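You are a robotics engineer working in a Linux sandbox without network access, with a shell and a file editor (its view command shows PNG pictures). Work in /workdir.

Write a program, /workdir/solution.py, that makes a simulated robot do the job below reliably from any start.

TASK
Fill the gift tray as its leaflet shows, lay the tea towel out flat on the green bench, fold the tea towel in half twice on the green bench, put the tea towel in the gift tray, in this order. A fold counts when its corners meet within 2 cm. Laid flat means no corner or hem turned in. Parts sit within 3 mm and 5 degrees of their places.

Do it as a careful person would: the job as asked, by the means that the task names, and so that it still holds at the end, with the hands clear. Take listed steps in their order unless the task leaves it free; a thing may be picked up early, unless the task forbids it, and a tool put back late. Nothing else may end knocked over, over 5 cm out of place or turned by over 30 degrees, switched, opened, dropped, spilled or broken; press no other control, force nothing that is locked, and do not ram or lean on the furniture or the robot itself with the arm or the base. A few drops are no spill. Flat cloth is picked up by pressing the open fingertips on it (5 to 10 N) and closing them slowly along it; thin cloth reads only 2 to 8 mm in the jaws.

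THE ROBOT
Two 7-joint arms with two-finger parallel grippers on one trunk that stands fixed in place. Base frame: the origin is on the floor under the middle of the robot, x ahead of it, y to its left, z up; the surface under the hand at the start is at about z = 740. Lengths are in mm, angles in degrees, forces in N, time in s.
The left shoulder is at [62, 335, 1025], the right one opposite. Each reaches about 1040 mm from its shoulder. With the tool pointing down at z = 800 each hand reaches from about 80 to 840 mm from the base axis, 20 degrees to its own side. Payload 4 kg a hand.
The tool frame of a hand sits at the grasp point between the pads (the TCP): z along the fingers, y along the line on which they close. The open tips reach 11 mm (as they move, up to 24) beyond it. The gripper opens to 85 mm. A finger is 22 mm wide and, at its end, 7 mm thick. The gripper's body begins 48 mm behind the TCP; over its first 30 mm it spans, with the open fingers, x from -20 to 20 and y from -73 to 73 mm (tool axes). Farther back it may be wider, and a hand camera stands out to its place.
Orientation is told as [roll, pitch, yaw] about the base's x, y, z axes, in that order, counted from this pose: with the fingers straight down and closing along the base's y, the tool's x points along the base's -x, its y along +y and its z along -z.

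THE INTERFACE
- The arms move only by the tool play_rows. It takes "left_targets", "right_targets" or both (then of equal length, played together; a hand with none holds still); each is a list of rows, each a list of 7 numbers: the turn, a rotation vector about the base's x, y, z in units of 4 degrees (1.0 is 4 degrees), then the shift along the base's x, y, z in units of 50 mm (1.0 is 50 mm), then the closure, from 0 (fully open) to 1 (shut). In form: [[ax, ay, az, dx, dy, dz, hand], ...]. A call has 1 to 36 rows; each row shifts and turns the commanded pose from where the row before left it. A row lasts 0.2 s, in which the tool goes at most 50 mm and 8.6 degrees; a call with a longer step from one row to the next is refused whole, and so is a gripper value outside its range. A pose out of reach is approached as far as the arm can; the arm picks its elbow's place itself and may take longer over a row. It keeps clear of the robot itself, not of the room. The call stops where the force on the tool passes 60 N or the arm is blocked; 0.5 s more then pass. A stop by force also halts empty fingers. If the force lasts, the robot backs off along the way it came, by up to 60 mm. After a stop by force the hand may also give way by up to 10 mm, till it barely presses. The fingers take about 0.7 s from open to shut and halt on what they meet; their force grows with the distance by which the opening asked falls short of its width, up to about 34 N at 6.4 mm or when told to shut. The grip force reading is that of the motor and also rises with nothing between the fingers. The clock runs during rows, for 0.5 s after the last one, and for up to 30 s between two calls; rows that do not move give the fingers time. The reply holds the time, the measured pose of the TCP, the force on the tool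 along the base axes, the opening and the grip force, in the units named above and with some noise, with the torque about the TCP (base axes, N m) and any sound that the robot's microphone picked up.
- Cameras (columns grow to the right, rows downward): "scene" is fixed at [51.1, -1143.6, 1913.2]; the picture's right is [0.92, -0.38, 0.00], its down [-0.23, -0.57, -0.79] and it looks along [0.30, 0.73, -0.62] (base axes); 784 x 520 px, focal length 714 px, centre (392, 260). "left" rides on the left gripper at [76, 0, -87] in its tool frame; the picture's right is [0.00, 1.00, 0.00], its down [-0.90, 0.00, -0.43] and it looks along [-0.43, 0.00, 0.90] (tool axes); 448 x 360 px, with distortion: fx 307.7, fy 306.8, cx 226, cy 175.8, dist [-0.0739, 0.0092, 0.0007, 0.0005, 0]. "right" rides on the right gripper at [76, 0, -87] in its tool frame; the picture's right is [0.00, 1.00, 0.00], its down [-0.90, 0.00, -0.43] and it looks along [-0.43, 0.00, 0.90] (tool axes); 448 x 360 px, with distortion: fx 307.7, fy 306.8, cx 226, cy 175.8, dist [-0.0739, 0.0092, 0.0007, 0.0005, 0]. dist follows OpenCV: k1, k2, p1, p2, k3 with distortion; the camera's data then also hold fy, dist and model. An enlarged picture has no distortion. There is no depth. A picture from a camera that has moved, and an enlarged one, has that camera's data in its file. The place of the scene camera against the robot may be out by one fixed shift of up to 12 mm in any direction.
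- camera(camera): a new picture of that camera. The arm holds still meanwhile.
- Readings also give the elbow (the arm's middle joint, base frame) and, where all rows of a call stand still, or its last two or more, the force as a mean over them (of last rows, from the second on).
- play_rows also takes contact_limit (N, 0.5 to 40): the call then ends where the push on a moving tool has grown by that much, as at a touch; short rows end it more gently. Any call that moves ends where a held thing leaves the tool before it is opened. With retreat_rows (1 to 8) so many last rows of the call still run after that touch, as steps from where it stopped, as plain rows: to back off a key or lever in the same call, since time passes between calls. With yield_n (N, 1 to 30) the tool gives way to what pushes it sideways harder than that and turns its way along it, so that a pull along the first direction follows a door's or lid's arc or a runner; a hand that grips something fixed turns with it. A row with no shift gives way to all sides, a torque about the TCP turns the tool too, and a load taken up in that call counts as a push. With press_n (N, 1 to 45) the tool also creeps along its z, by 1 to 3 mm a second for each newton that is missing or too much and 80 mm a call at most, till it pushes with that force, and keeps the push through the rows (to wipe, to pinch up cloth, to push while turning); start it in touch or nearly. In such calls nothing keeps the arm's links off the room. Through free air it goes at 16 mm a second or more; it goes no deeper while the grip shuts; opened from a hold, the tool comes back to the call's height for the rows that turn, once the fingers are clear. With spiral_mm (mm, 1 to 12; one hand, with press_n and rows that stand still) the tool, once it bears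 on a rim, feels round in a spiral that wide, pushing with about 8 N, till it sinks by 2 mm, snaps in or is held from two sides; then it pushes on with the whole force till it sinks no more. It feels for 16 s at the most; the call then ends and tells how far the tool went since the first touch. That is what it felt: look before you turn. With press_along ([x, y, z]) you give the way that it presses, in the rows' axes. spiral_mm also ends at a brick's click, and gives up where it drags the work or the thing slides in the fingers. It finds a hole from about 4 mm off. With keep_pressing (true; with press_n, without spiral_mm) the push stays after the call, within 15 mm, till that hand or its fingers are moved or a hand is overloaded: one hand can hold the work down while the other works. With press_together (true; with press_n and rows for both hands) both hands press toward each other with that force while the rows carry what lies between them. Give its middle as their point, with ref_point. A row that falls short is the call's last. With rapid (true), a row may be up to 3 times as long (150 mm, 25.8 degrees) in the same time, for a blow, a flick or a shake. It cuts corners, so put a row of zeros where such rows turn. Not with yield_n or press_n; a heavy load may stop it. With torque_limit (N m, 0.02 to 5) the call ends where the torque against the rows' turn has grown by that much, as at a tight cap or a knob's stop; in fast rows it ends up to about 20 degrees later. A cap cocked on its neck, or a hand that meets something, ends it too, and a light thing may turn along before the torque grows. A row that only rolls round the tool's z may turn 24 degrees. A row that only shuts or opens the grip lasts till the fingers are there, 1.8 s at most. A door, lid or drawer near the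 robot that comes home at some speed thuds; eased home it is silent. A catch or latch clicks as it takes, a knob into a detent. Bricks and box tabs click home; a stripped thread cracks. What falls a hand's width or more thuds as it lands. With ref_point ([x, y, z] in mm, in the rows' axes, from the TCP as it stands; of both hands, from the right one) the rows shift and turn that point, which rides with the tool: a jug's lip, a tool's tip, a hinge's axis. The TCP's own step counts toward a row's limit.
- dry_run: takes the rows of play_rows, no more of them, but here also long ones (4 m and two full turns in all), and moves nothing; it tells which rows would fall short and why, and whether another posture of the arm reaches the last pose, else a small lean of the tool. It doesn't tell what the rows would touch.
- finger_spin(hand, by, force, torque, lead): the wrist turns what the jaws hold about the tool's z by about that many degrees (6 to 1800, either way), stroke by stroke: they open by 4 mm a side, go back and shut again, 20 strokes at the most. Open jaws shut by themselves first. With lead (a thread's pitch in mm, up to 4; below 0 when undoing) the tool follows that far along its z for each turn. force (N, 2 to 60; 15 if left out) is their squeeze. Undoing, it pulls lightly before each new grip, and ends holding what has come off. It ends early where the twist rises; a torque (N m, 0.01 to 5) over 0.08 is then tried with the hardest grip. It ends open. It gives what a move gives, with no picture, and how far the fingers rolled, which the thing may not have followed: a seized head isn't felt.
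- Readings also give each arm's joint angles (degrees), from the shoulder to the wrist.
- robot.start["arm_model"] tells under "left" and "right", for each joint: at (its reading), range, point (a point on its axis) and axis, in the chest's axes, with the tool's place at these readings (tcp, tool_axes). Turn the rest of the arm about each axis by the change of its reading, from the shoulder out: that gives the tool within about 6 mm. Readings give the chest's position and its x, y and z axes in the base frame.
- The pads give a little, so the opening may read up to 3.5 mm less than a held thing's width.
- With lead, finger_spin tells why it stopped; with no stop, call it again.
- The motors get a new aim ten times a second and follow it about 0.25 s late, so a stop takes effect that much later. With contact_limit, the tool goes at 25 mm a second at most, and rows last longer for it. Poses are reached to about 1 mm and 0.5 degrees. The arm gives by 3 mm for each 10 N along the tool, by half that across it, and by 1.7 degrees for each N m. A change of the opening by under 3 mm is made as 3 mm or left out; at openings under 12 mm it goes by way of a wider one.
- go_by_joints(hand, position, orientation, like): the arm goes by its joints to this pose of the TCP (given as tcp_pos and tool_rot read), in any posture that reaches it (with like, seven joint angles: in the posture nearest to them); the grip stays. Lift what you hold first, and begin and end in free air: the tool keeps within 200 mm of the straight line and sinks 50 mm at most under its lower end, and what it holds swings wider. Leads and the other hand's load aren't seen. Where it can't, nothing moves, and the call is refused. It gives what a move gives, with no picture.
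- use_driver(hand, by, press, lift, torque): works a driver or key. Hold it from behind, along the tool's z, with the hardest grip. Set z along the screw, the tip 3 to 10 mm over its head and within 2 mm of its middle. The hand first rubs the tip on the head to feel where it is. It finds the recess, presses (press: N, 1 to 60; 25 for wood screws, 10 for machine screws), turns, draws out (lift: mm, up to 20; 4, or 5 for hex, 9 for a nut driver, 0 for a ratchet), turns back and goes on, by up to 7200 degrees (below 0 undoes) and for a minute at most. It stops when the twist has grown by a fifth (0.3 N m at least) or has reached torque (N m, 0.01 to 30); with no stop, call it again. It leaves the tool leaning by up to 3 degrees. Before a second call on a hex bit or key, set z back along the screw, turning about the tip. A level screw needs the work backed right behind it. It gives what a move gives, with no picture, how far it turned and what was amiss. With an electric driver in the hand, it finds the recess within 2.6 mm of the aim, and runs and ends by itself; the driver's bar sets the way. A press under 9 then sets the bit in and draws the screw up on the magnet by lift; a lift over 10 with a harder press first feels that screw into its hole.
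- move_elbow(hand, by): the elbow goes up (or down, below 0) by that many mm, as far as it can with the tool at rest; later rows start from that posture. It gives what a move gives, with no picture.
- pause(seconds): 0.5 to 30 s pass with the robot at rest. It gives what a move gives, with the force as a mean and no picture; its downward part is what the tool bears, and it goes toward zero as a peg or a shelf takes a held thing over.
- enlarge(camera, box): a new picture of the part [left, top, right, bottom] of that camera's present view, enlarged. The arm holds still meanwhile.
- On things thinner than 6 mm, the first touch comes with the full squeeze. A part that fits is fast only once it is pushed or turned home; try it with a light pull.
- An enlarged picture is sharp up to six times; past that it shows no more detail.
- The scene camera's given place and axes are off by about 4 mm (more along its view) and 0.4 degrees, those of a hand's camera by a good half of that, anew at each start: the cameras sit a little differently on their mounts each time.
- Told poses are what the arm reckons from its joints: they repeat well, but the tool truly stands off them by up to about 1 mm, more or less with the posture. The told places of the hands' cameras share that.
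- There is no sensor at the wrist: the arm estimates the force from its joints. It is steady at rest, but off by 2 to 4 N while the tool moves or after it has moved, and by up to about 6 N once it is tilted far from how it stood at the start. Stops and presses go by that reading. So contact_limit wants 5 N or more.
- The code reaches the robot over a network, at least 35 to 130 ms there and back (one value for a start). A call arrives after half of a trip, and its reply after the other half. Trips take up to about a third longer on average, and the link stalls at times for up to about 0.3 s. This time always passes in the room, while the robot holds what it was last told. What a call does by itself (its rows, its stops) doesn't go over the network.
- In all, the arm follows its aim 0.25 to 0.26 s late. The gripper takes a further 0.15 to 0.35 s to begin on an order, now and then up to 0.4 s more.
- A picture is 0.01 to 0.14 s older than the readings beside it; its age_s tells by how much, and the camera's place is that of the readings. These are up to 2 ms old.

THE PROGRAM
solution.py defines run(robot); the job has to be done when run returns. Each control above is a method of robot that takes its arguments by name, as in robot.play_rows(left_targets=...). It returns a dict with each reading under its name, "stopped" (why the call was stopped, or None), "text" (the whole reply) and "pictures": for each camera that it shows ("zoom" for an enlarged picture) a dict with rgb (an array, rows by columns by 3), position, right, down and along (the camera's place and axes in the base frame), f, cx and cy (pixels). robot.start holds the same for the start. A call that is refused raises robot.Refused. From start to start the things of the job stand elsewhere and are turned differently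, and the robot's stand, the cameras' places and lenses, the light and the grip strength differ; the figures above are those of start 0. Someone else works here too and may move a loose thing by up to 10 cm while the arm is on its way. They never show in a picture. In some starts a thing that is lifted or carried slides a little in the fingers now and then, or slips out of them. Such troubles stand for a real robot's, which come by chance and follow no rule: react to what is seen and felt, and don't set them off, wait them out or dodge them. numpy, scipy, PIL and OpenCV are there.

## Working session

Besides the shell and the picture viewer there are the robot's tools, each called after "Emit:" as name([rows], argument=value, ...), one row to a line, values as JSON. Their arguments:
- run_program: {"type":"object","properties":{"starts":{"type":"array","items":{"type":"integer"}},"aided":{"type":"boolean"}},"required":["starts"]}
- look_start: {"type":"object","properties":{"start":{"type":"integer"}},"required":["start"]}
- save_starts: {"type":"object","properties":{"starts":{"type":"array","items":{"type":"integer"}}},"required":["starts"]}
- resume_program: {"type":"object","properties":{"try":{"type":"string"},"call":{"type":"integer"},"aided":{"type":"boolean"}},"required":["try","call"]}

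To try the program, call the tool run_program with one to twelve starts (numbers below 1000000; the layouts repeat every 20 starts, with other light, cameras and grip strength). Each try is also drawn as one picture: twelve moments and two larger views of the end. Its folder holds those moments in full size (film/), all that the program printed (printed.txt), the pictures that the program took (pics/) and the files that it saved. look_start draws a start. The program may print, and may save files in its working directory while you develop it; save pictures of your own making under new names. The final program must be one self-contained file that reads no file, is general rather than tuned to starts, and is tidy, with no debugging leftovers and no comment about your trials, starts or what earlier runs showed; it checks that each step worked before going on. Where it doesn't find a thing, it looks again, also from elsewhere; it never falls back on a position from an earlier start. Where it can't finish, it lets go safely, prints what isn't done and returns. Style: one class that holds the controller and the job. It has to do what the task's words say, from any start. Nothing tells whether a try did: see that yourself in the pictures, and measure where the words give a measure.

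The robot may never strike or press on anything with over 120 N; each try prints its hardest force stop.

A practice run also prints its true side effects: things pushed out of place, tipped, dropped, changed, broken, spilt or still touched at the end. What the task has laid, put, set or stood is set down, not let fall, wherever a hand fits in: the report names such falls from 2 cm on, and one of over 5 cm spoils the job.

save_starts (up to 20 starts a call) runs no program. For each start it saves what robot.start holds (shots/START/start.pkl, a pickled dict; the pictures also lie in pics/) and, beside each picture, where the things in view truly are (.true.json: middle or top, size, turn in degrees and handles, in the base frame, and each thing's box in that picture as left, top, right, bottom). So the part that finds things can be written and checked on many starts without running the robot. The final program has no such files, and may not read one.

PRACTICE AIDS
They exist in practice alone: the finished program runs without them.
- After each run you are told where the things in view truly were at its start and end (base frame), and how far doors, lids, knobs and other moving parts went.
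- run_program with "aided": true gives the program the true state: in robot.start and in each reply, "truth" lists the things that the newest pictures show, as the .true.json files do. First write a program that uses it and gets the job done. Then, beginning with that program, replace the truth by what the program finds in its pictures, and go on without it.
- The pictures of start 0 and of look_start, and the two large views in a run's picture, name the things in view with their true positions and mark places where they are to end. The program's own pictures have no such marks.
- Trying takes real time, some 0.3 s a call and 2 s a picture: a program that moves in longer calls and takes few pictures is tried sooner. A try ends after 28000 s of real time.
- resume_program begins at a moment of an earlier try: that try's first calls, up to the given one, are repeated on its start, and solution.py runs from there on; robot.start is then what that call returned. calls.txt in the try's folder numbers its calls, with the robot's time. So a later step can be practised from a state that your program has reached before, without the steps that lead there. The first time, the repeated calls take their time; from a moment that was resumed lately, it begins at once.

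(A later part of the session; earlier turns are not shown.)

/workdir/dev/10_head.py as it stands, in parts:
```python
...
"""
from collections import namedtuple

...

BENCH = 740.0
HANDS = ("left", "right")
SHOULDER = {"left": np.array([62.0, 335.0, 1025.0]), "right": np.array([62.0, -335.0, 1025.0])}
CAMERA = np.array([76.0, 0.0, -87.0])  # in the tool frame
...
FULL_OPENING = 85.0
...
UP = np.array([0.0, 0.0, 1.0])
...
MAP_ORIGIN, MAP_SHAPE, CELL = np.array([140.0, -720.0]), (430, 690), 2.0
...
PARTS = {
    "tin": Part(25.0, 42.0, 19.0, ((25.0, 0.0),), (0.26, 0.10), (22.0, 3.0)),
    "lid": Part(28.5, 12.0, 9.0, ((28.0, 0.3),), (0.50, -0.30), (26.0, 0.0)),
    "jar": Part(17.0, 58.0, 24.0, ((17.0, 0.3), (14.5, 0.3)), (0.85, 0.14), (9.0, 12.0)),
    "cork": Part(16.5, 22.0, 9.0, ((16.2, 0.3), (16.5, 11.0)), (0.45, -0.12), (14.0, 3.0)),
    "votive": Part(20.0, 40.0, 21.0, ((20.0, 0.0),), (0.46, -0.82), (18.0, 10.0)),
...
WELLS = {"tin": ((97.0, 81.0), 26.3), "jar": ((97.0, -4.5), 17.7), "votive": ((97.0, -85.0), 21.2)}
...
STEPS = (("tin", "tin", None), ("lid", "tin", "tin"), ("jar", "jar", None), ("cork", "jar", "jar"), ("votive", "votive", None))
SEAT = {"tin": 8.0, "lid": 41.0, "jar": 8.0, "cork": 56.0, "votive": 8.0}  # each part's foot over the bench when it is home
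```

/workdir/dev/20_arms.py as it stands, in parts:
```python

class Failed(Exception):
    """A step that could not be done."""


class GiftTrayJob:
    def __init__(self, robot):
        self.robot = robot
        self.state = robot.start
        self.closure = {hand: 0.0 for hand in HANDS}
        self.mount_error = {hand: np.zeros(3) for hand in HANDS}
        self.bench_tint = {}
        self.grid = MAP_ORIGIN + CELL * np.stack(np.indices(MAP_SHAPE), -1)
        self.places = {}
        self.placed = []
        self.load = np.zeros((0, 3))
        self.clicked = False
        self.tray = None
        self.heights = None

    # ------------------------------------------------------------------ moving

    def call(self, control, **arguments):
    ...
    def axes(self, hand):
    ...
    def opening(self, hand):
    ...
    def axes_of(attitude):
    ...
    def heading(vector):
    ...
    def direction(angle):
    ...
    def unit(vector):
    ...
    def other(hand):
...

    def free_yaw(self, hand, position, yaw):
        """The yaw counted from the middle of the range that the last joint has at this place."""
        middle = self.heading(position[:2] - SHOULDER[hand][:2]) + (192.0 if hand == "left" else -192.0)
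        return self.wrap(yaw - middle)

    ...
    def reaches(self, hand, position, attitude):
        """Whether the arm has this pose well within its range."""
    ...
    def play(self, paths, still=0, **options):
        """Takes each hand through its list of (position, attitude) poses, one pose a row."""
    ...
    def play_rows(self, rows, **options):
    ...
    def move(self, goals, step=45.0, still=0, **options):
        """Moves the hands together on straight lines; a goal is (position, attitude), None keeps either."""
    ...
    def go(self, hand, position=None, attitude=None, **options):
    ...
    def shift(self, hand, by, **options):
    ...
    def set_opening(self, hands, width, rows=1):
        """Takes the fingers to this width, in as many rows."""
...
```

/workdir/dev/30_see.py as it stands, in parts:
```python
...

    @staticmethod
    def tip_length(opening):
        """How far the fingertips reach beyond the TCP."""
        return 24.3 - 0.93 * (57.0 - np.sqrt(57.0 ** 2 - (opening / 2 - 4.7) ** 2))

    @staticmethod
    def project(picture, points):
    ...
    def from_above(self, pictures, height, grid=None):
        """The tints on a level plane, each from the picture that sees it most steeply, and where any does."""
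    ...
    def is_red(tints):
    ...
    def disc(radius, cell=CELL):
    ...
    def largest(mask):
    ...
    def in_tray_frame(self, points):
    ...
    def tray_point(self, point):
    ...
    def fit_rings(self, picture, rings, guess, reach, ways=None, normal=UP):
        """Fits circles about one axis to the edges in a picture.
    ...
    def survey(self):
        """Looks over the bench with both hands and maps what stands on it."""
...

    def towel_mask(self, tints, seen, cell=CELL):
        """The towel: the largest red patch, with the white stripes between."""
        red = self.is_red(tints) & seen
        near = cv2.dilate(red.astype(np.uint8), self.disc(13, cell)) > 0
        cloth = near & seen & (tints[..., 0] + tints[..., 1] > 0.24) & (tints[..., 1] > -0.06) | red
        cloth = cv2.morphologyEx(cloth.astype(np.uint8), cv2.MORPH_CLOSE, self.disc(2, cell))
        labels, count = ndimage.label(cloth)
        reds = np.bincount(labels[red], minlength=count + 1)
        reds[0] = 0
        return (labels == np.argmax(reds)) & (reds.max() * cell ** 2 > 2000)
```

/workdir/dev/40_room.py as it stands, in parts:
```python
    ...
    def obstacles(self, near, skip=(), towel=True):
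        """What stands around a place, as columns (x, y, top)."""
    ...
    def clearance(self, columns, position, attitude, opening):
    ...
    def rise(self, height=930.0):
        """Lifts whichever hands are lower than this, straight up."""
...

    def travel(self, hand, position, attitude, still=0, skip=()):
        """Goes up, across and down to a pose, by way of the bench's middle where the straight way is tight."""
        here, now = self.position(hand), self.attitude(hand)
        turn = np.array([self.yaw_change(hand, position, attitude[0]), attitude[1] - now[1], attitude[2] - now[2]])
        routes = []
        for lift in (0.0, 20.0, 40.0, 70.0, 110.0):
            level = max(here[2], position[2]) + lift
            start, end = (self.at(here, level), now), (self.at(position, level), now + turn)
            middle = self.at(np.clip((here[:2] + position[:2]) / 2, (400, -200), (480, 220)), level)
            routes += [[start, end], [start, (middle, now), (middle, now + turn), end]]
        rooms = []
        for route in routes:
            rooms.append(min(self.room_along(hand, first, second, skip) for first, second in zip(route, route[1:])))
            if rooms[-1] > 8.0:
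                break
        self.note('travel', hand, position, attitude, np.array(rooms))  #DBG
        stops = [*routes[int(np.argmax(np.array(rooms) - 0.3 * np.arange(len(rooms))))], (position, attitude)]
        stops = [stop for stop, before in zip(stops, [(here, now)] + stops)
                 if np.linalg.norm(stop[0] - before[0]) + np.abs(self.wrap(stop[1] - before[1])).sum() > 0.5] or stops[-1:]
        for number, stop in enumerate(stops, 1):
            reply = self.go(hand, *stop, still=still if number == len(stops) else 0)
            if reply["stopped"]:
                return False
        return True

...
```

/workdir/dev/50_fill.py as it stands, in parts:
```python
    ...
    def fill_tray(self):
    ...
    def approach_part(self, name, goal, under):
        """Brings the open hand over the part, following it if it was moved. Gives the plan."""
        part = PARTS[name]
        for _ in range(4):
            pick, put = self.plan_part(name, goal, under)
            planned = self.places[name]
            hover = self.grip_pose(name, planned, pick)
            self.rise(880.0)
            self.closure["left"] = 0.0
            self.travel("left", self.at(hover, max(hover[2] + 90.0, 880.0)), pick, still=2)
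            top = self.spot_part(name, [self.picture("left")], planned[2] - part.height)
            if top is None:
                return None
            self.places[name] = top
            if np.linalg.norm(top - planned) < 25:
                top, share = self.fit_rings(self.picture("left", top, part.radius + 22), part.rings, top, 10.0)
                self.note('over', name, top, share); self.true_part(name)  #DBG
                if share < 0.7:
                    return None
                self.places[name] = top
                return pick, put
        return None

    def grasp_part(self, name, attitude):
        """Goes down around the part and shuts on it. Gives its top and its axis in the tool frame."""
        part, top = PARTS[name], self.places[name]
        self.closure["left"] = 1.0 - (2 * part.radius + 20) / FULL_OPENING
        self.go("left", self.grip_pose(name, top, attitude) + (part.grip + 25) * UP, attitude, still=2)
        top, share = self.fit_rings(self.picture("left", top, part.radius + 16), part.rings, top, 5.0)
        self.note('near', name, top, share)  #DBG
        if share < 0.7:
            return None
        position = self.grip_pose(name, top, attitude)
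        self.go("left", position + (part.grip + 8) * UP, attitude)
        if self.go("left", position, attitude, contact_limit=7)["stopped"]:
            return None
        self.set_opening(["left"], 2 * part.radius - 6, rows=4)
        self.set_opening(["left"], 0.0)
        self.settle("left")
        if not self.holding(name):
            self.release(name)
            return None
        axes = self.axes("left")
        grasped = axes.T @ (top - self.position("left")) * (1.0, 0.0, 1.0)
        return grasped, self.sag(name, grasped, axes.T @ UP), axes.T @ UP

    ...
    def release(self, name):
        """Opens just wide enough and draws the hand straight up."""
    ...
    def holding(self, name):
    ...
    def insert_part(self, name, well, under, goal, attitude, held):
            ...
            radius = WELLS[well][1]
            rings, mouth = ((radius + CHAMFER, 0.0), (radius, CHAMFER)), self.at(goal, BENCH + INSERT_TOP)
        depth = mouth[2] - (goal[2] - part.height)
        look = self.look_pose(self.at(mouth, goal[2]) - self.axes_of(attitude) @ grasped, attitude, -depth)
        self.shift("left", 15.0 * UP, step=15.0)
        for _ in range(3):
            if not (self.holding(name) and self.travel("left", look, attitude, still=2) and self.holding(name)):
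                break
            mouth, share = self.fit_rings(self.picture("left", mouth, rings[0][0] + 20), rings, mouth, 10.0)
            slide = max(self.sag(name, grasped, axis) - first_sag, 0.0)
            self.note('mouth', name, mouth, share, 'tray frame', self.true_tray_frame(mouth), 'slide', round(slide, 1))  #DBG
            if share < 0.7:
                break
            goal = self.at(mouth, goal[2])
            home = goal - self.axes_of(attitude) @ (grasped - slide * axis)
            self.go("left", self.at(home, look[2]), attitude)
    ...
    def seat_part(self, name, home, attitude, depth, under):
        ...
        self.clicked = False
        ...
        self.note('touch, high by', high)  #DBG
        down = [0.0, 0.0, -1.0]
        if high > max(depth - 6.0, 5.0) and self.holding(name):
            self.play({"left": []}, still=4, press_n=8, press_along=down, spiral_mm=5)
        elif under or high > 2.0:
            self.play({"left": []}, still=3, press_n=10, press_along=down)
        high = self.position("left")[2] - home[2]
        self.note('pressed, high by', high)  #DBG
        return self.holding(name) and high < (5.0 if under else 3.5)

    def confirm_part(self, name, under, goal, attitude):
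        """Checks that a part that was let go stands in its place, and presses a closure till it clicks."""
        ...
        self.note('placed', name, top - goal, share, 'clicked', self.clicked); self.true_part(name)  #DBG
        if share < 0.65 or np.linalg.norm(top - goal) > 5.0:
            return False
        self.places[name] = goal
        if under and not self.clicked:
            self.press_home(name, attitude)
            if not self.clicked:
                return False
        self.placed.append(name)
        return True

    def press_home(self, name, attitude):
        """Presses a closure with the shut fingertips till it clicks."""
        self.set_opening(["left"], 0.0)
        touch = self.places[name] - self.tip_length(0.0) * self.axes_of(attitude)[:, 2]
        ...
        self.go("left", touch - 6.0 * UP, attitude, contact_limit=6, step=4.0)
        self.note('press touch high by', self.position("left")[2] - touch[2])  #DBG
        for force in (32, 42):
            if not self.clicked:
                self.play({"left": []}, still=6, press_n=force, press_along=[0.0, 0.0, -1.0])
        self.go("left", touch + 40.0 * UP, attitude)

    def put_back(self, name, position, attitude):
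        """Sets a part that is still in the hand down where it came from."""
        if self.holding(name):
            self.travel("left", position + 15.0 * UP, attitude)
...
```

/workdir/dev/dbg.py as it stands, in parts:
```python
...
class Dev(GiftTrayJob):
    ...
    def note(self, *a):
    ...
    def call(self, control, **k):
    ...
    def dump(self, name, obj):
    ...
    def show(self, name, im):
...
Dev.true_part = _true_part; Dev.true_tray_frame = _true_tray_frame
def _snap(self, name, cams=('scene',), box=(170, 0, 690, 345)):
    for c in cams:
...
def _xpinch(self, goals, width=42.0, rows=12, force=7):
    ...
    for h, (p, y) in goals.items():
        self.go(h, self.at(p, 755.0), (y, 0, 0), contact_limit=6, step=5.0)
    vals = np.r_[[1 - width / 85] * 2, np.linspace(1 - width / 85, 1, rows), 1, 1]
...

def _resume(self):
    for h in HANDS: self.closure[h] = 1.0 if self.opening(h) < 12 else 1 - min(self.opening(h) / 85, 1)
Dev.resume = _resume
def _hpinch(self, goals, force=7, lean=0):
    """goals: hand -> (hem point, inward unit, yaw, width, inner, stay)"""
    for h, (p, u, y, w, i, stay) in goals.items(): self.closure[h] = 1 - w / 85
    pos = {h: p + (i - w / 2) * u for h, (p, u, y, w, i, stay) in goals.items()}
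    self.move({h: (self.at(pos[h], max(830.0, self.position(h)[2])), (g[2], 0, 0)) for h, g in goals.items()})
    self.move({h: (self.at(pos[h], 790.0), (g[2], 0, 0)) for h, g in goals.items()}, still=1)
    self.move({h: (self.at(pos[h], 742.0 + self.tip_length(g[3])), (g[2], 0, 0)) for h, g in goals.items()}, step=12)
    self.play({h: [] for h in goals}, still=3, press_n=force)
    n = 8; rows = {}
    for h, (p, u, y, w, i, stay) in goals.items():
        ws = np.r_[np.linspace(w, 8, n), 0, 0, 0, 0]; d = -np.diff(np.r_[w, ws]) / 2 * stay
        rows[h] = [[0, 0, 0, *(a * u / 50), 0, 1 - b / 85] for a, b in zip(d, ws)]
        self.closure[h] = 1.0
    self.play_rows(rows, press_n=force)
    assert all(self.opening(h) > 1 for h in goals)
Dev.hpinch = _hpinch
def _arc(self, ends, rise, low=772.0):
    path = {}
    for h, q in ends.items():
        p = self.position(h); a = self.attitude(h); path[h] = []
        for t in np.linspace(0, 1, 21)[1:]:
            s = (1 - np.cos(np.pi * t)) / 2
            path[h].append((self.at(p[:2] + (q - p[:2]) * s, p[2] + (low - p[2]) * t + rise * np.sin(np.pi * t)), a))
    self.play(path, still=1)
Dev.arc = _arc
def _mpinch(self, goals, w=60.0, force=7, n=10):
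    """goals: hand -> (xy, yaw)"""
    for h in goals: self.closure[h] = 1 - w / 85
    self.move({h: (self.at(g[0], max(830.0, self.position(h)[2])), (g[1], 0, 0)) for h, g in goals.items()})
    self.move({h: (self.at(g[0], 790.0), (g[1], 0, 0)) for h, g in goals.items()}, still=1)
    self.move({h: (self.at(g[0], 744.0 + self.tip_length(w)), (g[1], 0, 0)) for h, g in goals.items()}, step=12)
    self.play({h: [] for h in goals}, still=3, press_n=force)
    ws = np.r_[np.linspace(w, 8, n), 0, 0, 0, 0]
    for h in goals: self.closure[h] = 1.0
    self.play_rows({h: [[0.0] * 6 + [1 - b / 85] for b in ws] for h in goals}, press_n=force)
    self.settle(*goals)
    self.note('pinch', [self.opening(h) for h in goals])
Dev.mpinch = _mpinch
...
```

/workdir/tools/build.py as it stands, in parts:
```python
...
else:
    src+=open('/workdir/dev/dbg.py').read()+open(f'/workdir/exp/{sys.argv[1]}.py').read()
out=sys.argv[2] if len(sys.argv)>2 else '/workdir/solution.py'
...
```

```bash
cd /workdir; python3 - <<'EOF'
import re
def sub(f,a,b):
    s=open(f).read(); assert s.count(a)==1,(f,a,s.count(a)); open(f,'w').write(s.replace(a,b))
sub('dev/10_head.py','''

class Failed(Exception):''','''COMPARTMENT = (-38.0, 0.0), (188.0, 264.0)  # the middle and the size of the tray's free part

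# The towel's stripes run along its length. It is laid across the robot, so its long hems are a near and a far one.
LENGTH, WIDTH = 434.0, 290.0
INSET = 24.0  # how far from a corner it is pinched

# points: the outline; stripes: the picture's slopes on the map; corners: near left, far left, far right, near right.
Shape = namedtuple("Shape", "mask points stripes corners left ahead")
# The fingers stand width apart about corner + offset and close along across, while the hand creeps that way.
Grip = namedtuple("Grip", "corner outward offset across width creep")


class Failed(Exception):''')
sub('dev/10_head.py','''        self.heights = None
''','''        self.heights = None
        self.steps = []
        self.done = []
''')
sub('dev/20_arms.py','''    @staticmethod
    def at(''','''    @staticmethod
    def leftward(vector):
        return np.array([-vector[1], vector[0]])

    @staticmethod
    def at(''')
sub('dev/20_arms.py','''    def free_yaw(''','''    def tip(self, hand):
        return self.position(hand) + self.tip_length(0.0) * self.axes(hand)[:, 2]

    def pose(self, tip, attitude, opening=0.0):
        """The pose that has the middle between the fingertips at this point."""
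        return tip - self.tip_length(opening) * self.axes_of(attitude)[:, 2], np.asarray(attitude, float)

    def leaning(self, yaw, way, angle):
        """The attitude of a hand with this yaw that leans over toward a level direction."""
        turn = Rotation.from_rotvec(self.at(self.leftward(way), 0.0) * angle, degrees=True)
        return (turn * Rotation.from_euler("z", yaw, degrees=True)).as_euler("xyz", degrees=True)[::-1]

    def free_yaw(''')
sub('dev/40_room.py','''    def travel(self, hand''','''    def raise_elbow(self):
        """Brings the left elbow upright when it has sunk toward the wall."""
        if self.state["left_joint angles"][2] < -8.0:
            self.call("move_elbow", hand="left", by=120.0)

    def travel(self, hand''')
sub('dev/30_see.py','''    def towel_mask(self, tints, seen, cell=CELL):''','''    def towel_mask(self, tints, seen, cell=CELL, least=2000.0):''')
sub('dev/30_see.py','reds.max() * cell ** 2 > 2000)','reds.max() * cell ** 2 > least)')
# fill fixes
sub('dev/50_fill.py','''        down = [0.0, 0.0, -1.0]
        if high > max(depth - 6.0, 5.0) and self.holding(name):
            self.play({"left": []}, still=4, press_n=8, press_along=down, spiral_mm=5)
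        elif under or high > 2.0:
            self.play({"left": []}, still=3, press_n=10, press_along=down)
        high = self.position("left")[2] - home[2]
        self.note('pressed, high by', high)  #DBG
        return self.holding(name) and high < (5.0 if under else 3.5)
''','''        limit = 5.0 if under else 3.5
        if high > 2.5:
            self.play({"left": []}, still=6, press_n=10, press_along=list(-UP))
        if self.position("left")[2] - home[2] > limit and self.holding(name):
            self.play({"left": []}, still=4, press_n=8, press_along=list(-UP), spiral_mm=4)
        self.note('pressed, high by', self.position("left")[2] - home[2])  #DBG
        return self.holding(name) and self.position("left")[2] - home[2] < limit
''')
sub('dev/50_fill.py','''        if share < 0.65 or np.linalg.norm(top - goal) > 5.0:
            return False
        self.places[name] = goal
        if under and not self.clicked:
            self.press_home(name, attitude)
            if not self.clicked:
                return False
        self.placed.append(name)
        return True

    def press_home(self, name, attitude):
        """Presses a closure with the shut fingertips till it clicks."""
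''','''        if share < 0.6 or np.linalg.norm(top - goal) > 6.0:
            return False
        self.places[name] = goal
        if under and not self.clicked and not self.press_home(name, attitude):
            return False
        self.placed.append(name)
        return True

    def press_home(self, name, attitude):
        """Presses a closure with the shut fingertips till it clicks, or bears the push at its final height."""
''')
sub('dev/50_fill.py','''        self.note('press touch high by', self.position("left")[2] - touch[2])  #DBG
        for force in (32, 42):
            if not self.clicked:
                self.play({"left": []}, still=6, press_n=force, press_along=[0.0, 0.0, -1.0])
        self.go("left", touch + 40.0 * UP, attitude)
''','''        self.note('press touch high by', self.position("left")[2] - touch[2])  #DBG
        for force in (32, 42):
            if not self.clicked:
                self.play({"left": []}, still=6, press_n=force, press_along=list(-UP))
        level = abs(self.position("left")[2] - touch[2]) < 2.5
        self.note('pressed home', self.position("left")[2] - touch[2], self.clicked)  #DBG
        self.go("left", touch + 40.0 * UP, attitude)
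        return self.clicked or level
''')
sub('dev/50_fill.py','''                self.release(name)
                return self.confirm_part(name, under, goal, attitude)
''','''                goal[:2] += (self.position("left") - home)[:2]
                self.release(name)
                return self.confirm_part(name, under, goal, attitude)
''')
sub('dev/50_fill.py','''            self.closure["left"] = 0.0
            self.travel(''','''            self.raise_elbow()
            self.closure["left"] = 0.0
            self.travel(''')
sub('dev/50_fill.py','''                break
            mouth, share = self.fit_rings(''','''                break
            self.raise_elbow()
            mouth, share = self.fit_rings(''')
EOF
cat > dev/60_towel.py <<'EOF'

    # ------------------------------------------------------------------ seeing the towel

    def plan_bench(self):
        """Finds the free stretch of the bench and the place on it where the towel is folded."""
        x, y = self.grid[:, 0, 0], self.grid[0, :, 1]
        free = self.largest((self.heights[(x > self.front) & (x < 580)] == BENCH).all(axis=0) & (y > -470) & (y < 240))
        self.zone = y[free].min(), y[free].max()
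        ahead = np.array([1.0, 0.0])
        far, options = max(305.0, self.front + 24.0) + WIDTH, []
        for middle in np.arange(self.zone[0] + LENGTH / 2 + 25, self.zone[1] - LENGTH / 2 - 25, 10.0):
            ends = {hand: np.array([far - 30.0, middle + side * (LENGTH / 2 - INSET)]) for hand, side in SIDE.items()}
            options.append((self.free_lean(ends, {"left": 270.0, "right": 90.0}, ahead) - 0.1 * abs(middle + 110.0), middle))
        if not options:
            raise Failed("there is no room for the towel on the bench")
        self.spot = np.array([far - WIDTH / 2, max(options)[1]])
        self.note('R zone', self.zone, self.spot, max(options))  #DBG

    def view_towel(self):
        """Looks down on the towel with both hands, and over the whole bench if it is not wholly in view."""
        self.rise(900.0)
        self.closure = dict.fromkeys(HANDS, 0.0)
        self.move({hand: ((450.0, self.spot[1] + 190.0 * side, 1120.0), (-90.0 * side, 8.0, 0.0)) for hand, side in SIDE.items()}, still=2)
        shape = self.shape_of([self.picture(hand) for hand in HANDS], whole=True) or self.shape_of(self.survey())
        if shape is None:
            raise Failed("the tea towel was not found")
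        return shape

    def shape_of(self, pictures, height=BENCH + 3.0, whole=False):
        tints, seen = self.from_above(pictures, height)
        mask = ndimage.binary_fill_holes(self.towel_mask(tints, seen))
        self.debug_shape(pictures, tints, seen, mask)  #DBG
        if not mask.any() or whole and (ndimage.binary_dilation(mask) & ~seen).sum() > 10:
            return None
        mask = self.largest(ndimage.binary_erosion(mask, self.disc(CELL)) | self.is_red(tints) & mask)
        points = self.grid[mask & ~ndimage.binary_erosion(mask)]
        box = cv2.boxPoints(cv2.minAreaRect(points.astype(np.float32)))
        left = self.unit(max(box[1] - box[0], box[2] - box[1], key=np.linalg.norm))
        left *= np.sign(left[1] + 1e-6)
        ahead = -self.leftward(left)
        corners = np.array([self.extreme(points, way) for way in (left - ahead, left + ahead, ahead - left, -left - ahead)])
        slopes = np.stack(np.gradient(cv2.GaussianBlur(tints[..., 0], (0, 0), 0.7)), -1)
        return Shape(mask, points, slopes * ndimage.binary_erosion(mask, self.disc(6))[..., None], corners, left, ahead)

    def extreme(self, points, way):
        """Where the points reach farthest in a direction."""
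        way = self.unit(way)
        reach = points @ way
        point = points[reach > reach.max() - 2.0].mean(axis=0)
        return point + (reach.max() - point @ way) * way

    def stripes_along(self, shape, region, way):
        """The share of the pattern in a region that runs in this direction."""
        slopes = shape.stripes[region]
        return ((slopes @ self.leftward(way)) ** 2).sum() / ((slopes ** 2).sum() + 1e-3)

    def corner_angle(self, shape, point, radius=24.0):
        return 360.0 * shape.mask[np.linalg.norm(self.grid - point, axis=-1) < radius].mean()

    def is_folded(self, shape, folds):
        """Whether the towel lies as a clean rectangle of the size that it has after so many folds.

        A layer that lies off the others makes the outline larger, by half its error in the direction of the fold.
        """
        size = np.array([LENGTH / (2 if folds == 2 else 1), WIDTH / (2 if folds else 1)])
        under, over = ((14.0, 10.0), (20.0, 20.0), (24.0, 20.0))[folds], ((12.0, 12.0), (14.0, 9.0), (10.0, 16.0))[folds]
        a, b, c, d = shape.corners
        errors = np.linalg.norm([[a - d, b - a], [b - c, c - d]], axis=-1) - size
        filled = shape.mask.sum() * CELL ** 2 / cv2.contourArea(shape.corners.astype(np.float32))
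        angles = [self.corner_angle(shape, corner) for corner in shape.corners]
        stripes = [self.stripes_along(shape, np.linalg.norm(self.grid - corner, axis=-1) < 75.0, shape.left) for corner in shape.corners]
        if np.abs(errors).max() < 50: self.note('R folded?', folds, errors.ravel(), round(filled, 3), np.array(angles).round(), np.array(stripes).round(2).tolist())  #DBG
        return bool((errors > -np.array(under)).all() and (errors < over).all() and 0.96 < filled < 1.1
                    and max(angles) < (118.0 if folds == 0 else 140.0) and min(stripes) > 0.8)

    def tips_of(self, shape):
        hull = cv2.convexHull(shape.points.astype(np.float32))
        return cv2.approxPolyDP(hull, 7.0, True)[:, 0].astype(float)

    def find_hem(self, shape):
        """The left and the right end of a long hem that lies uppermost, and the direction from it into the cloth."""
        tips, middle, options = self.tips_of(shape), self.grid[shape.mask].mean(axis=0), [(-np.inf, None)]
        for first, second in itertools.permutations(tips, 2):
            length, along = np.linalg.norm(first - second), self.unit(first - second)
            if along[1] > 0.3 and LENGTH - 60 < length < LENGTH + 20:
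                inward = self.leftward(along) * np.sign(self.leftward(along) @ (middle - first))
                depth, way = (self.grid - second) @ inward, (self.grid - second) @ along
                band = (depth > 10) & (depth < 70) & (way > 30) & (way < length - 30)
                covered, striped = shape.mask[band].mean(), self.stripes_along(shape, band, along)
                blunt = sum(max(self.corner_angle(shape, end) - 100.0, 0.0) for end in (first, second))
                self.note('hem?', first, second, round(length), round(covered, 2), round(striped, 2), round(blunt), round(depth[shape.mask].max()))  #DBG
                if covered > 0.7 and striped > 0.7 and depth[shape.mask].max() > 0.65 * WIDTH:
                    merit = striped - abs(length - LENGTH) / 150 - blunt / 200 + 0.08 * inward[0]
                    options.append((merit, (first, second, inward)))
        return max(options, key=lambda option: option[0])[1]

    def find_corner(self, hand, guess, outward, reach=35.0):
        """Looks closely at the place of a corner; gives where the cloth reaches farthest outward there."""
        grid = guess + np.stack(np.mgrid[-90:91, -90:91], -1)
        picture = self.picture(hand)
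        tints, seen = self.from_above([picture], BENCH + 3.0, grid)
        mask = self.towel_mask(tints, seen, 1.0, 200.0) & (np.linalg.norm(grid - guess, axis=-1) < reach + 15.0)
        mask = ndimage.binary_erosion(mask) | self.is_red(tints) & mask
        corner = self.extreme(grid[mask], outward) if mask.any() else None
        self.debug_corner(picture, guess, corner)  #DBG
        return corner if corner is not None and np.linalg.norm(corner - guess) < reach else None
EOF
cat > dev/70_cloth.py <<'EOF'

    # ------------------------------------------------------------------ handling cloth

    def tip_grip(self, shape, tip):
        """A grip across a tip of the outline, with a finger on either side of it."""
        inward = self.unit(self.grid[shape.mask & (np.linalg.norm(self.grid - tip, axis=-1) < 45.0)].mean(axis=0) - tip)
        return Grip(tip, -inward, INSET * inward, self.leftward(inward), 64.0, 0.0)

    def hem_grips(self, first, second, inward):
        """Grips at the left and the right end of a hem, each with one finger on the bench and one on the cloth."""
        along = self.unit(first - second)
        return {hand: Grip(end, self.unit(side * along - inward), 10.0 * inward - side * INSET * along, inward, 40.0, 10.0)
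                for (hand, side), end in zip(SIDE.items(), (first, second))}

    def grip_attitude(self, hand, grip, camera_side):
        """The attitude for a grip that leaves room around the hand; None if there is none."""
        tip = self.at(grip.corner + grip.offset, BENCH + 6.0)
        columns, options = self.obstacles(tip, towel=False), [(-np.inf, None)]
        for yaw, tilt in itertools.product(self.heading(grip.across) + np.array([90.0, -90.0]), (0.0, 14.0, -14.0)):
            position, attitude = self.pose(tip, (yaw, tilt, 0.0), grip.width)
            room = self.clearance(columns, position, attitude, grip.width)
            if self.reaches(hand, position, attitude) and room > 1.0 and tip[0] > self.front + 10.0:
                options.append((min(room, 8.0) - 0.3 * abs(tilt) - 3.0 * self.direction(yaw) @ camera_side, attitude))
        return max(options, key=lambda option: option[0])[1]

    def pinch(self, grips, camera_side=None):
        """Looks at each corner from close by, presses the open fingertips down there and closes them slowly."""
        attitudes = {hand: self.grip_attitude(hand, grip, grip.outward if camera_side is None else camera_side) for hand, grip in grips.items()}
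        if any(attitude is None for attitude in attitudes.values()):
            raise Failed("the towel lies out of reach")

        def poses(height):
            return {hand: self.pose(self.at(grip.corner + grip.offset, height), attitudes[hand], grip.width) for hand, grip in grips.items()}

        self.move({hand: (self.at(pose[0], max(self.position(hand)[2] - 120.0, 900.0)), pose[1]) for hand, pose in poses(850.0).items()})
        self.move(poses(850.0), still=2)
        corners = {hand: self.find_corner(hand, grip.corner, grip.outward) for hand, grip in grips.items()}
        if any(corner is None for corner in corners.values()):
            raise Failed("the towel was moved")
        grips = {hand: grip._replace(corner=corners[hand]) for hand, grip in grips.items()}
        self.closure.update({hand: 1.0 - grip.width / FULL_OPENING for hand, grip in grips.items()})
        self.move(poses(BENCH + 35.0), step=25.0, still=1)
        self.move(poses(BENCH + 5.0), step=12.0)
        self.play({hand: [] for hand in grips}, still=4, press_n=8, press_along=list(-UP))
        rows = {}
        for hand, grip in grips.items():
            widths = np.r_[np.linspace(grip.width, 8.0, 9), np.zeros(4)]
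            creeps = -np.diff(widths, prepend=grip.width) * grip.creep / grip.width
            rows[hand] = [[0.0, 0.0, 0.0, *(creep * grip.across / 50.0), 0.0, 1.0 - width / FULL_OPENING] for creep, width in zip(creeps, widths)]
            self.closure[hand] = 1.0
        self.play_rows(rows, press_n=8, press_along=list(-UP))
        self.debug_held('pinched', grips)  #DBG
        self.check_hold(grips)
        return corners

    def holds_cloth(self, hand):
        return self.closure[hand] == 1.0 and 0.9 < self.opening(hand) < 25.0

    def check_hold(self, hands):
        if not all(self.holds_cloth(hand) for hand in hands):
            raise Failed("the towel is not in the fingers")

    def carry(self, goals, **options):
        """Moves the fingertips of hands that hold cloth to (point, attitude) goals."""
        poses = {hand: self.pose(np.asarray(tip, float), self.attitude(hand) if attitude is None else attitude) for hand, (tip, attitude) in goals.items()}
        for _ in range(2):
            stopped = self.move(poses, **options)["stopped"]
            self.check_hold(goals)
            if not stopped or "contact_limit" in options:
                return
        raise Failed("the arm is held up")

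    def free_lean(self, ends, yaws, way):
        """How far hands that set a hem down can lean onward, so that it falls that way, and still draw off."""
        for angle in np.arange(30.0, 0.0, -5.0):
            poses = [(hand, *self.pose(self.at(end + on * way, BENCH + up), self.leaning(yaws[hand], way, share * angle)))
                     for hand, end in ends.items() for on, up, share in ((0.0, 8.0, 1.0), (45.0, 52.0, 0.5))]
            if all(self.reaches(hand, position, attitude) and self.clearance(self.obstacles(position, towel=False), position, attitude, 20.0) > 3.0
                   for hand, position, attitude in poses):
                return angle
        return 0.0

    def let_go(self, yaws, way, lean):
        """Opens a little and draws the fingers off over the hem, which strokes it down."""
        for width, steps in ((14.0, [(0, 1, 1.0), (0, 2, 1.0), (0, 3, 1.0), (0, 4, 1.0)]),
                             (20.0, [(6, 3, 0.95), (14, 7, 0.85), (24, 13, 0.75), (35, 23, 0.65), (45, 40, 0.5), (45, 65, 0.35)])):
            self.closure.update(dict.fromkeys(yaws, 1.0 - width / FULL_OPENING))
            self.play({hand: [self.pose(self.tip(hand) + self.at(on * way, up), self.leaning(yaw, way, share * lean)) for on, up, share in steps]
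                       for hand, yaw in yaws.items()})

    def iron(self, points, yaws):
        """Presses curled corners flat with the shut fingertips."""
        self.closure.update(dict.fromkeys(points, 1.0))
        for height, step in ((60.0, 45.0), (8.0, 15.0)):
            self.move({hand: self.pose(self.at(point, BENCH + height), (yaws[hand], 0.0, 0.0)) for hand, point in points.items()}, step=step, still=1)
        self.play({hand: [] for hand in points}, still=4, press_n=10)
        self.move({hand: (self.position(hand) + 40.0 * UP, None) for hand in points}, step=20.0)

    def free_hands(self):
        """Sets cloth that is still held down on the free part of the bench, opens and lifts the hands."""
        hands = [hand for hand in HANDS if self.holds_cloth(hand)]
        if hands:
            middle = np.mean([self.tip(hand) for hand in hands], axis=0)
            if middle[2] > BENCH + 45.0:
                over = np.clip(middle[:2], self.spot - (30.0, 100.0), self.spot + (60.0, 100.0)) - middle[:2]
                self.move({hand: (self.position(hand) + self.at(over, 0.0), None) for hand in hands}, step=30.0)
                self.move({hand: (self.position(hand) - (middle[2] - BENCH - 30.0) * UP, None) for hand in hands}, step=30.0)
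            self.set_opening(hands, 40.0, rows=3)
        self.rise(900.0)

    def park(self, hand):
        """Takes a hand out of the other's way."""
        self.go(hand, (430.0, 300.0 if hand == "left" else -480.0, 1100.0), (90.0 * SIDE[hand], 0.0, 0.0))

    # ------------------------------------------------------------------ the towel's steps

    def pack_towel(self):
        """Looks at the towel and does the step that its shape calls for, till it lies folded in the tray."""
        self.plan_bench()
        folds, refolds = -1, 0
        for _ in range(45):
            try:
                shape = self.view_towel()
                reached = next((count for count in (folds + 1, folds) if 0 <= count <= 2 and self.is_folded(shape, count)), -1)
                refolds = refolds + 1 if reached == folds else 0
                folds = reached if refolds < 4 else -1
                self.done[1:] = JOBS[1:2 + (folds > -1) + (folds > 1) - 1]
                self.note('R STATE', self.n, round(self.state['t']), 'folds', folds, self.steps[-3:])  #DBG
                if (self.fold_lengthwise, self.fold_across, self.put_in_tray, self.spread_out)[folds](shape):
                    return
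            except (Failed, self.robot.Refused) as trouble:
                print("trying again:", trouble)
                self.note('R TROUBLE', self.n, trouble)  #DBG
                self.steps.append("trouble")
                self.free_hands()
        raise Failed("the towel could not be managed")

    def spread_out(self, shape):
        """One step toward a flat towel: by a long hem if one shows, else by two opposite corners, else find a corner."""
        tips = self.tips_of(shape)
        first, second = max(itertools.permutations(tips, 2), key=lambda pair: np.linalg.norm(pair[0] - pair[1]) + 0.01 * (pair[0][1] - pair[1][1]))
        recent = [step for step in self.steps if step != "trouble"]
        hem = self.find_hem(shape) if recent[-4:] != ["hem"] * 4 else None
        if hem is not None:
            self.steps.append("hem")
            self.pinch(self.hem_grips(*hem))
            self.lay_out(LENGTH - 2 * INSET, WIDTH, self.spot[0] + WIDTH / 2 - 30.0)
        elif recent[-1:] == ["trail"] and np.linalg.norm(first - second) > LENGTH + 20:
            self.steps.append("diagonal")
            self.pinch({"left": self.tip_grip(shape, first), "right": self.tip_grip(shape, second)})
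            self.lay_out(np.hypot(LENGTH, WIDTH) - 2 * INSET - 15.0, WIDTH - 40.0, self.spot[0] + WIDTH / 2 - 30.0)
        else:
            origin = self.trailed_by if recent[-1:] == ["trail"] else self.grid[shape.mask].mean(axis=0)
            tips = sorted(tips, key=lambda tip: -np.linalg.norm(tip - origin))
            grips = [(hand, self.tip_grip(shape, tip)) for tip in tips for hand in (HANDS if tip[1] > self.spot[1] else HANDS[::-1])]
            usable = [(hand, grip) for hand, grip in grips if self.grip_attitude(hand, grip, grip.outward) is not None]
            if not usable:
                raise Failed("the towel lies out of reach")
            self.trail(*usable[(self.steps[-4:].count("trouble") // 2 * 2) % len(usable)])

    def trail(self, hand, grip):
        """Lets the towel hang from one point and draws it out along the bench; its far end is then a corner."""
        self.park(self.other(hand))
        self.pinch({hand: grip})
        start, end = (self.zone[0] + 85.0, self.zone[1] - 40.0) if hand == "left" else (self.zone[1] - 85.0, self.zone[0] + 40.0)
        start, end = np.array([self.spot[0] - 20.0, start]), np.array([self.spot[0] - 10.0, end])
        reach = self.unit(SHOULDER[hand][:2] - start)
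        yaw = self.heading(reach)
        self.carry({hand: (self.at(self.tip(hand), 900.0), None)}, step=35.0)
        self.carry({hand: (self.at(self.spot, 1200.0), self.leaning(yaw, reach, 25.0))}, step=40.0)
        self.carry({hand: (self.at(start, 1250.0), self.leaning(yaw, reach, 48.0))}, step=30.0, still=3)
        self.debug_held('hanging', [hand])  #DBG
        self.carry({hand: (self.at(end - 50.0 * self.unit(end - start), 800.0), (90.0 * SIDE[hand], 0.0, 0.0))}, step=28.0)
        self.carry({hand: (self.at(end, 755.0), None)}, step=20.0)
        self.set_opening([hand], 45.0, rows=3)
        self.steps.append("trail")
        self.trailed_by = end

    def lay_out(self, span, drop, far):
        """Lifts the towel by the two points in the hands, stretches it and draws it onto the bench from the front."""
        ahead, yaws = np.array([1.0, 0.0]), {hand: -90.0 * side for hand, side in SIDE.items()}
        gap = min(np.linalg.norm(self.tip("left") - self.tip("right")) - 15.0, span - 15.0)
        ends = {hand: np.array([far, self.spot[1] + side * span / 2]) for hand, side in SIDE.items()}
        lean = self.free_lean(ends, yaws, ahead)

        def hold(x, z, gap, lean, **options):
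            self.carry({hand: ((x, self.spot[1] + side * gap / 2, z), self.leaning(yaws[hand], ahead, lean)) for hand, side in SIDE.items()}, **options)

        self.carry({hand: (self.tip(hand) + self.at(8.0 * self.unit(self.tip(self.other(hand)) - self.tip(hand))[:2], 150.0), None) for hand in HANDS}, step=30.0)
        hold(450.0, BENCH + drop + 70.0, gap, 0.0, step=30.0)
        hold(450.0, BENCH + drop + 70.0, span, 0.0, contact_limit=6, step=5.0)
        span = self.tip("left")[1] - self.tip("right")[1]
        self.debug_held(f'stretched {span:.0f}', HANDS)  #DBG
        hold(225.0, BENCH + drop + 20.0, span, 20.0, step=25.0, still=3)
        hold(225.0, BENCH + drop - 40.0, span, 20.0, step=20.0)
        hold(400.0, BENCH + 70.0, span, 20.0, step=22.0)
        hold(far - 50.0, BENCH + 28.0, span, lean, step=20.0)
        hold(far, BENCH + 8.0, span, lean, step=12.0, still=1)
        self.let_go(yaws, ahead, lean)
        if self.steps[-1] == "hem":
            self.iron({hand: np.array([far + 14.0, self.spot[1] + side * (span / 2 + 8.0)]) for hand, side in SIDE.items()}, yaws)

    def fold_over(self, targets, way, peak, low):
        """Carries a held hem over in an arc; a target is (corner that it is to meet, outward there, the hand's offset from it)."""
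        yaws = {hand: self.attitude(hand)[0] for hand in targets}
        ends = {hand: corner + offset for hand, (corner, _, offset) in targets.items()}
        lean = self.free_lean(ends, yaws, way)
        count = int(max(np.linalg.norm(end - self.tip(hand)[:2]) for hand, end in ends.items()) / 16.0)
        paths = {hand: [] for hand in targets}
        for part, (hand, end) in itertools.product(np.arange(1, count) / count, ends.items()):
            height = low + peak * np.interp(part, [0.0, 0.12, 0.43, 0.57, 0.875, 1.0], [0.0, 0.35, 1.0, 1.0, 0.35, 0.0])
            attitude = self.leaning(yaws[hand], way, lean * np.clip((part - 0.25) / 0.55, 0.0, 1.0))
            paths[hand].append(self.pose(self.at((1.0 - part) * self.tip(hand)[:2] + part * end, height), attitude))
        if self.play(paths, still=2)["stopped"]:
            raise Failed("the fold was interrupted")
        self.check_hold(targets)
        corners = {}
        for hand, (corner, outward, offset) in targets.items():
            seen = self.find_corner(hand, corner, outward, 25.0)
            corners[hand] = corner if seen is None else seen
        self.carry({hand: (self.at(corners[hand] + offset, low), None) for hand, (_, _, offset) in targets.items()}, step=8.0, still=1)
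        self.debug_held(f'over lean {lean}', targets)  #DBG
        self.let_go(yaws, way, lean)
        return corners, yaws

    def fold_lengthwise(self, shape):
        """Lays the near hem on the far one."""
        self.steps.append("fold")
        (a, b, c, d), left, ahead = shape.corners, shape.left, shape.ahead
        self.pinch(self.hem_grips(a, d, ahead))
        targets = {hand: (corner - 8.0 * ahead, side * left + ahead, -30.0 * ahead - side * INSET * left)
                   for (hand, side), corner in zip(SIDE.items(), (b, c))}
        corners, yaws = self.fold_over(targets, ahead, 88.0, BENCH + 8.0)
        self.iron({hand: corners[hand] - 14.0 * (ahead + side * left) for hand, side in SIDE.items()}, yaws)

    def fold_across(self, shape):
        """Lays the right end of the folded strip on its left end."""
        self.steps.append("fold")
        (_, b, c, _), left, ahead = shape.corners, shape.left, shape.ahead
        self.park("left")
        self.pinch({"right": Grip(c, self.unit(ahead - left), 13.0 * left - 60.0 * ahead, left, 46.0, 11.5)}, ahead)
        corners, yaws = self.fold_over({"right": (b - 5.0 * left, left + ahead, -34.0 * left - 58.0 * ahead)}, left, 140.0, BENCH + 11.0)
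        self.iron({"right": corners["right"] - 16.0 * (left + ahead)}, yaws)

    def put_in_tray(self, shape):
        """Takes the packet across its closed corner, where every layer is caught, and draws it into the tray."""
        self.steps.append("tray")
        corner, inward = shape.corners[3], self.unit(shape.left + shape.ahead)
        along = self.direction(self.tray[2] + 90.0)
        along *= np.sign(along[0])
        across = self.leftward(along)
        middle = self.tray_point(COMPARTMENT[0])
        end = middle - (COMPARTMENT[1][1] / 2 - 36.0) * along + (COMPARTMENT[1][0] / 2 - 34.0) * across
        tail = self.unit(LENGTH * along - WIDTH * across)
        self.park("right")
        self.pinch({"left": Grip(corner, -inward, 29.0 * inward, self.leftward(inward), FULL_OPENING, 0.0)}, inward)
        yaw = self.attitude("left")[0] + self.heading(along) - self.heading(shape.left)
        grip = self.tip("left")[:2]
        self.carry({"left": (self.at(grip + 45.0 * inward, 870.0), None)}, step=22.0)
        self.carry({"left": (self.at(grip + 130.0 * inward, 1045.0), None)}, step=25.0)
        self.debug_held('packet', ['left'])  #DBG
        self.carry({"left": (self.at(grip + 130.0 * inward, 1045.0), (yaw, 0.0, 0.0))})
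        self.raise_elbow()
        self.carry({"left": (self.at(end + 255.0 * tail, 1045.0), None)}, step=20.0, still=3)
        self.carry({"left": (self.at(end + 255.0 * tail, 965.0), self.leaning(yaw, tail, 5.0))}, step=16.0, still=1)
        self.debug_held('over tray', ['left'])  #DBG
        self.raise_elbow()
        self.carry({"left": (self.at(end + 25.0 * tail, 775.0), self.leaning(yaw, tail, 22.0))}, step=15.0)
        self.carry({"left": (self.at(end, BENCH + 14.0), None)}, step=8.0, still=1)
        self.debug_held('in tray', ['left'])  #DBG
        self.set_opening(["left"], 32.0, rows=4)
        self.shift("left", self.at(10.0 * tail, 70.0), step=15.0)
        return self.lies_in_tray()

    def lies_in_tray(self):
        middle = self.tray_point(COMPARTMENT[0])
        self.closure["left"] = 0.0
        self.go("left", self.at(middle - (-20.0, 30.0), 1040.0), (90.0, 10.0, 0.0), still=2)
        shape = self.shape_of([self.picture("left")], BENCH + 10.0)
        if shape is None:
            return False
        inside = (np.abs(self.in_tray_frame(self.grid[shape.mask]) - COMPARTMENT[0]) < np.array(COMPARTMENT[1]) / 2 + 12.0).all(axis=1)
        area = shape.mask.sum() * CELL ** 2 / (LENGTH * WIDTH / 4)
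        self.note('R in tray', round(inside.mean(), 3), round(area, 2)); self.is_folded(shape, 2)  #DBG
        return inside.mean() > 0.9 and 0.75 < area < 1.2

    # ------------------------------------------------------------------ the job

    def run(self):
        try:
            self.fill_tray()
            self.done.append(JOBS[0])
            self.pack_towel()
            self.done = list(JOBS)
        except (Failed, self.robot.Refused) as trouble:
            print("stopped:", trouble)
        try:
            self.free_hands()
            self.rise(1000.0)
        except self.robot.Refused as trouble:
            print("the hands could not be cleared:", trouble)
        undone = [job for job in JOBS if job not in self.done]
        print("not done: " + "; ".join(undone) if undone else "all done")
EOF
python3 - <<'EOF'
def sub(f,a,b):
    s=open(f).read(); assert s.count(a)==1,(f,a,s.count(a)); open(f,'w').write(s.replace(a,b))
sub('/workdir/dev/10_head.py','from collections import','import itertools\nfrom collections import')
sub('/workdir/dev/10_head.py','''BENCH = 740.0
HANDS = ("left", "right")
''','''JOBS = ("fill the gift tray", "lay the tea towel out flat", "fold the tea towel twice", "put the tea towel in the tray")

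BENCH = 740.0
HANDS = ("left", "right")
SIDE = {"left": 1.0, "right": -1.0}
''')
sub('/workdir/dev/70_cloth.py','JOBS[1:2 + (folds > -1) + (folds > 1) - 1]','JOBS[1:1 + (folds > -1) + (folds > 1)]')
EOF
cp dev/dbg.py dev/dbg_old.py; python3 - <<'EOF'
s=open('/workdir/dev/dbg_old.py').read()
s=s[:s.index('def _snap(')]
s+='''
def _resume(self):
    for h in HANDS: self.closure[h] = 1.0 if self.opening(h) < 12 else 1 - min(self.opening(h) / 85, 1)
Dev.resume = _resume
def _variant(self):
    import os
    for k in range(40):
        try: os.mkdir(f'/workdir/tmp_v/{k}'); return k
        except FileExistsError: continue
Dev.variant = _variant
def _true_line(self):
    t = self.truth.get('tea towel')
    if not t: return ''
    c = np.array(t['own_corners']); d = [round(np.linalg.norm(c[a] - c[b])) for a, b in ((0, 1), (3, 2), (0, 3), (1, 2), (0, 2), (1, 3))]
    return f"TRUE {c.astype(int).tolist()} open {t['lies_open']} top {t['top_z']:.0f} d {d}".replace(', ', ',')
Dev.true_line = _true_line
def _rgb(t):
    g = np.exp(t[..., 2] + 5.0); return np.clip(np.dstack([g * np.exp(t[..., 0] - .23), g, g * np.exp(t[..., 1] - .21)]), 0, 255).astype(np.uint8)
def _debug_shape(self, pictures, tints, seen, mask):
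    self.dump('shape', ([{k: v for k, v in p.items() if k not in ('tint', 'free')} for p in pictures], dict(self.truth), self.mount_error, self.bench_tint)); self.k -= 1
    im = _rgb(tints) * seen[..., None].astype(np.uint8)
    im[mask & ~ndimage.binary_erosion(mask)] = (0, 0, 255)
    t = self.truth.get('tea towel')
    for c in (t['own_corners'] if t else []):
        i, k = ((np.array(c[:2]) - MAP_ORIGIN) / CELL).round().astype(int); cv2.circle(im, (int(k), int(i)), 3, (255, 255, 0), 1)
    lo = 100 if not mask.any() or self.grid[mask][:, 1].mean() < 150 else 290
    self.show('shape', np.ascontiguousarray(im[10:290, lo:lo + 400][::-1, ::-1])); self.note('R view', self.true_line())
Dev.debug_shape = _debug_shape
def _debug_corner(self, picture, guess, corner):
    im = picture['rgb'].copy()
    for p, col in ((guess, (0, 0, 255)), (corner, (255, 255, 0))):
        if p is not None: cv2.circle(im, tuple(int(v) for v in self.project(picture, self.at(p, 743.0))), 4, col, 1)
    self.show('corner', im)
    t = self.truth.get('tea towel'); near = None
    if t and corner is not None:
        c = np.array(t['own_corners']); near = (c - self.at(corner, 740))[np.argsort(np.linalg.norm(c[:, :2] - corner, axis=1))[:2]].round().tolist()
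    self.note('corner', guess, corner, 'true minus seen', near)
Dev.debug_corner = _debug_corner
def _debug_held(self, what, hands):
    if self.truth:
        for h in hands: self.show(what.split()[0], self.call('camera', camera=h)['pictures'][h]['rgb'])
    self.note('R', what, self.n, [self.opening(h) for h in hands], [self.tip(h).round().astype(int).tolist() for h in hands], self.true_line())
Dev.debug_held = _debug_held
def _refind(self):
    self.resume(); self.survey(); self.placed = [s[0] for s in STEPS]; self.done = [JOBS[0]]
    for name, well, _ in STEPS: self.places[name] = self.at(self.tray_point(WELLS[well][0]), BENCH + SEAT[name] + PARTS[name].height)
Dev.refind = _refind
'''
open('/workdir/dev/dbg.py','w').write(s)
EOF
cat > exp/towel.py <<'EOF'
def experiment(j):
    j.refind()
    real=j.view_towel; n=[0]
    class Stop(Exception): pass
    def view():
        n[0]+=1
        if n[0]>9: raise Stop()
        return real()
    j.view_towel=view
    j.pack_towel(); j.rise(1000.0)
EOF
cat > exp/all.py <<'EOF'
def experiment(j):
    real=j.view_towel; n=[0]
    class Stop(Exception): pass
    def view():
        n[0]+=1
        if n[0]>12: raise Stop()
        return real()
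    j.view_towel=view
    j.run()
EOF
python3 tools/build.py towel; cat exp/none.py; grep -n "Refused" -r runs/*/printed.txt | head -3
```

```text
def experiment(j): pass
Traceback (most recent call last):
  File "<stdin>", line 4, in <module>
  File "<stdin>", line 3, in sub
AssertionError: ('dev/10_head.py', '\n\nclass Failed(Exception):', 0)
```

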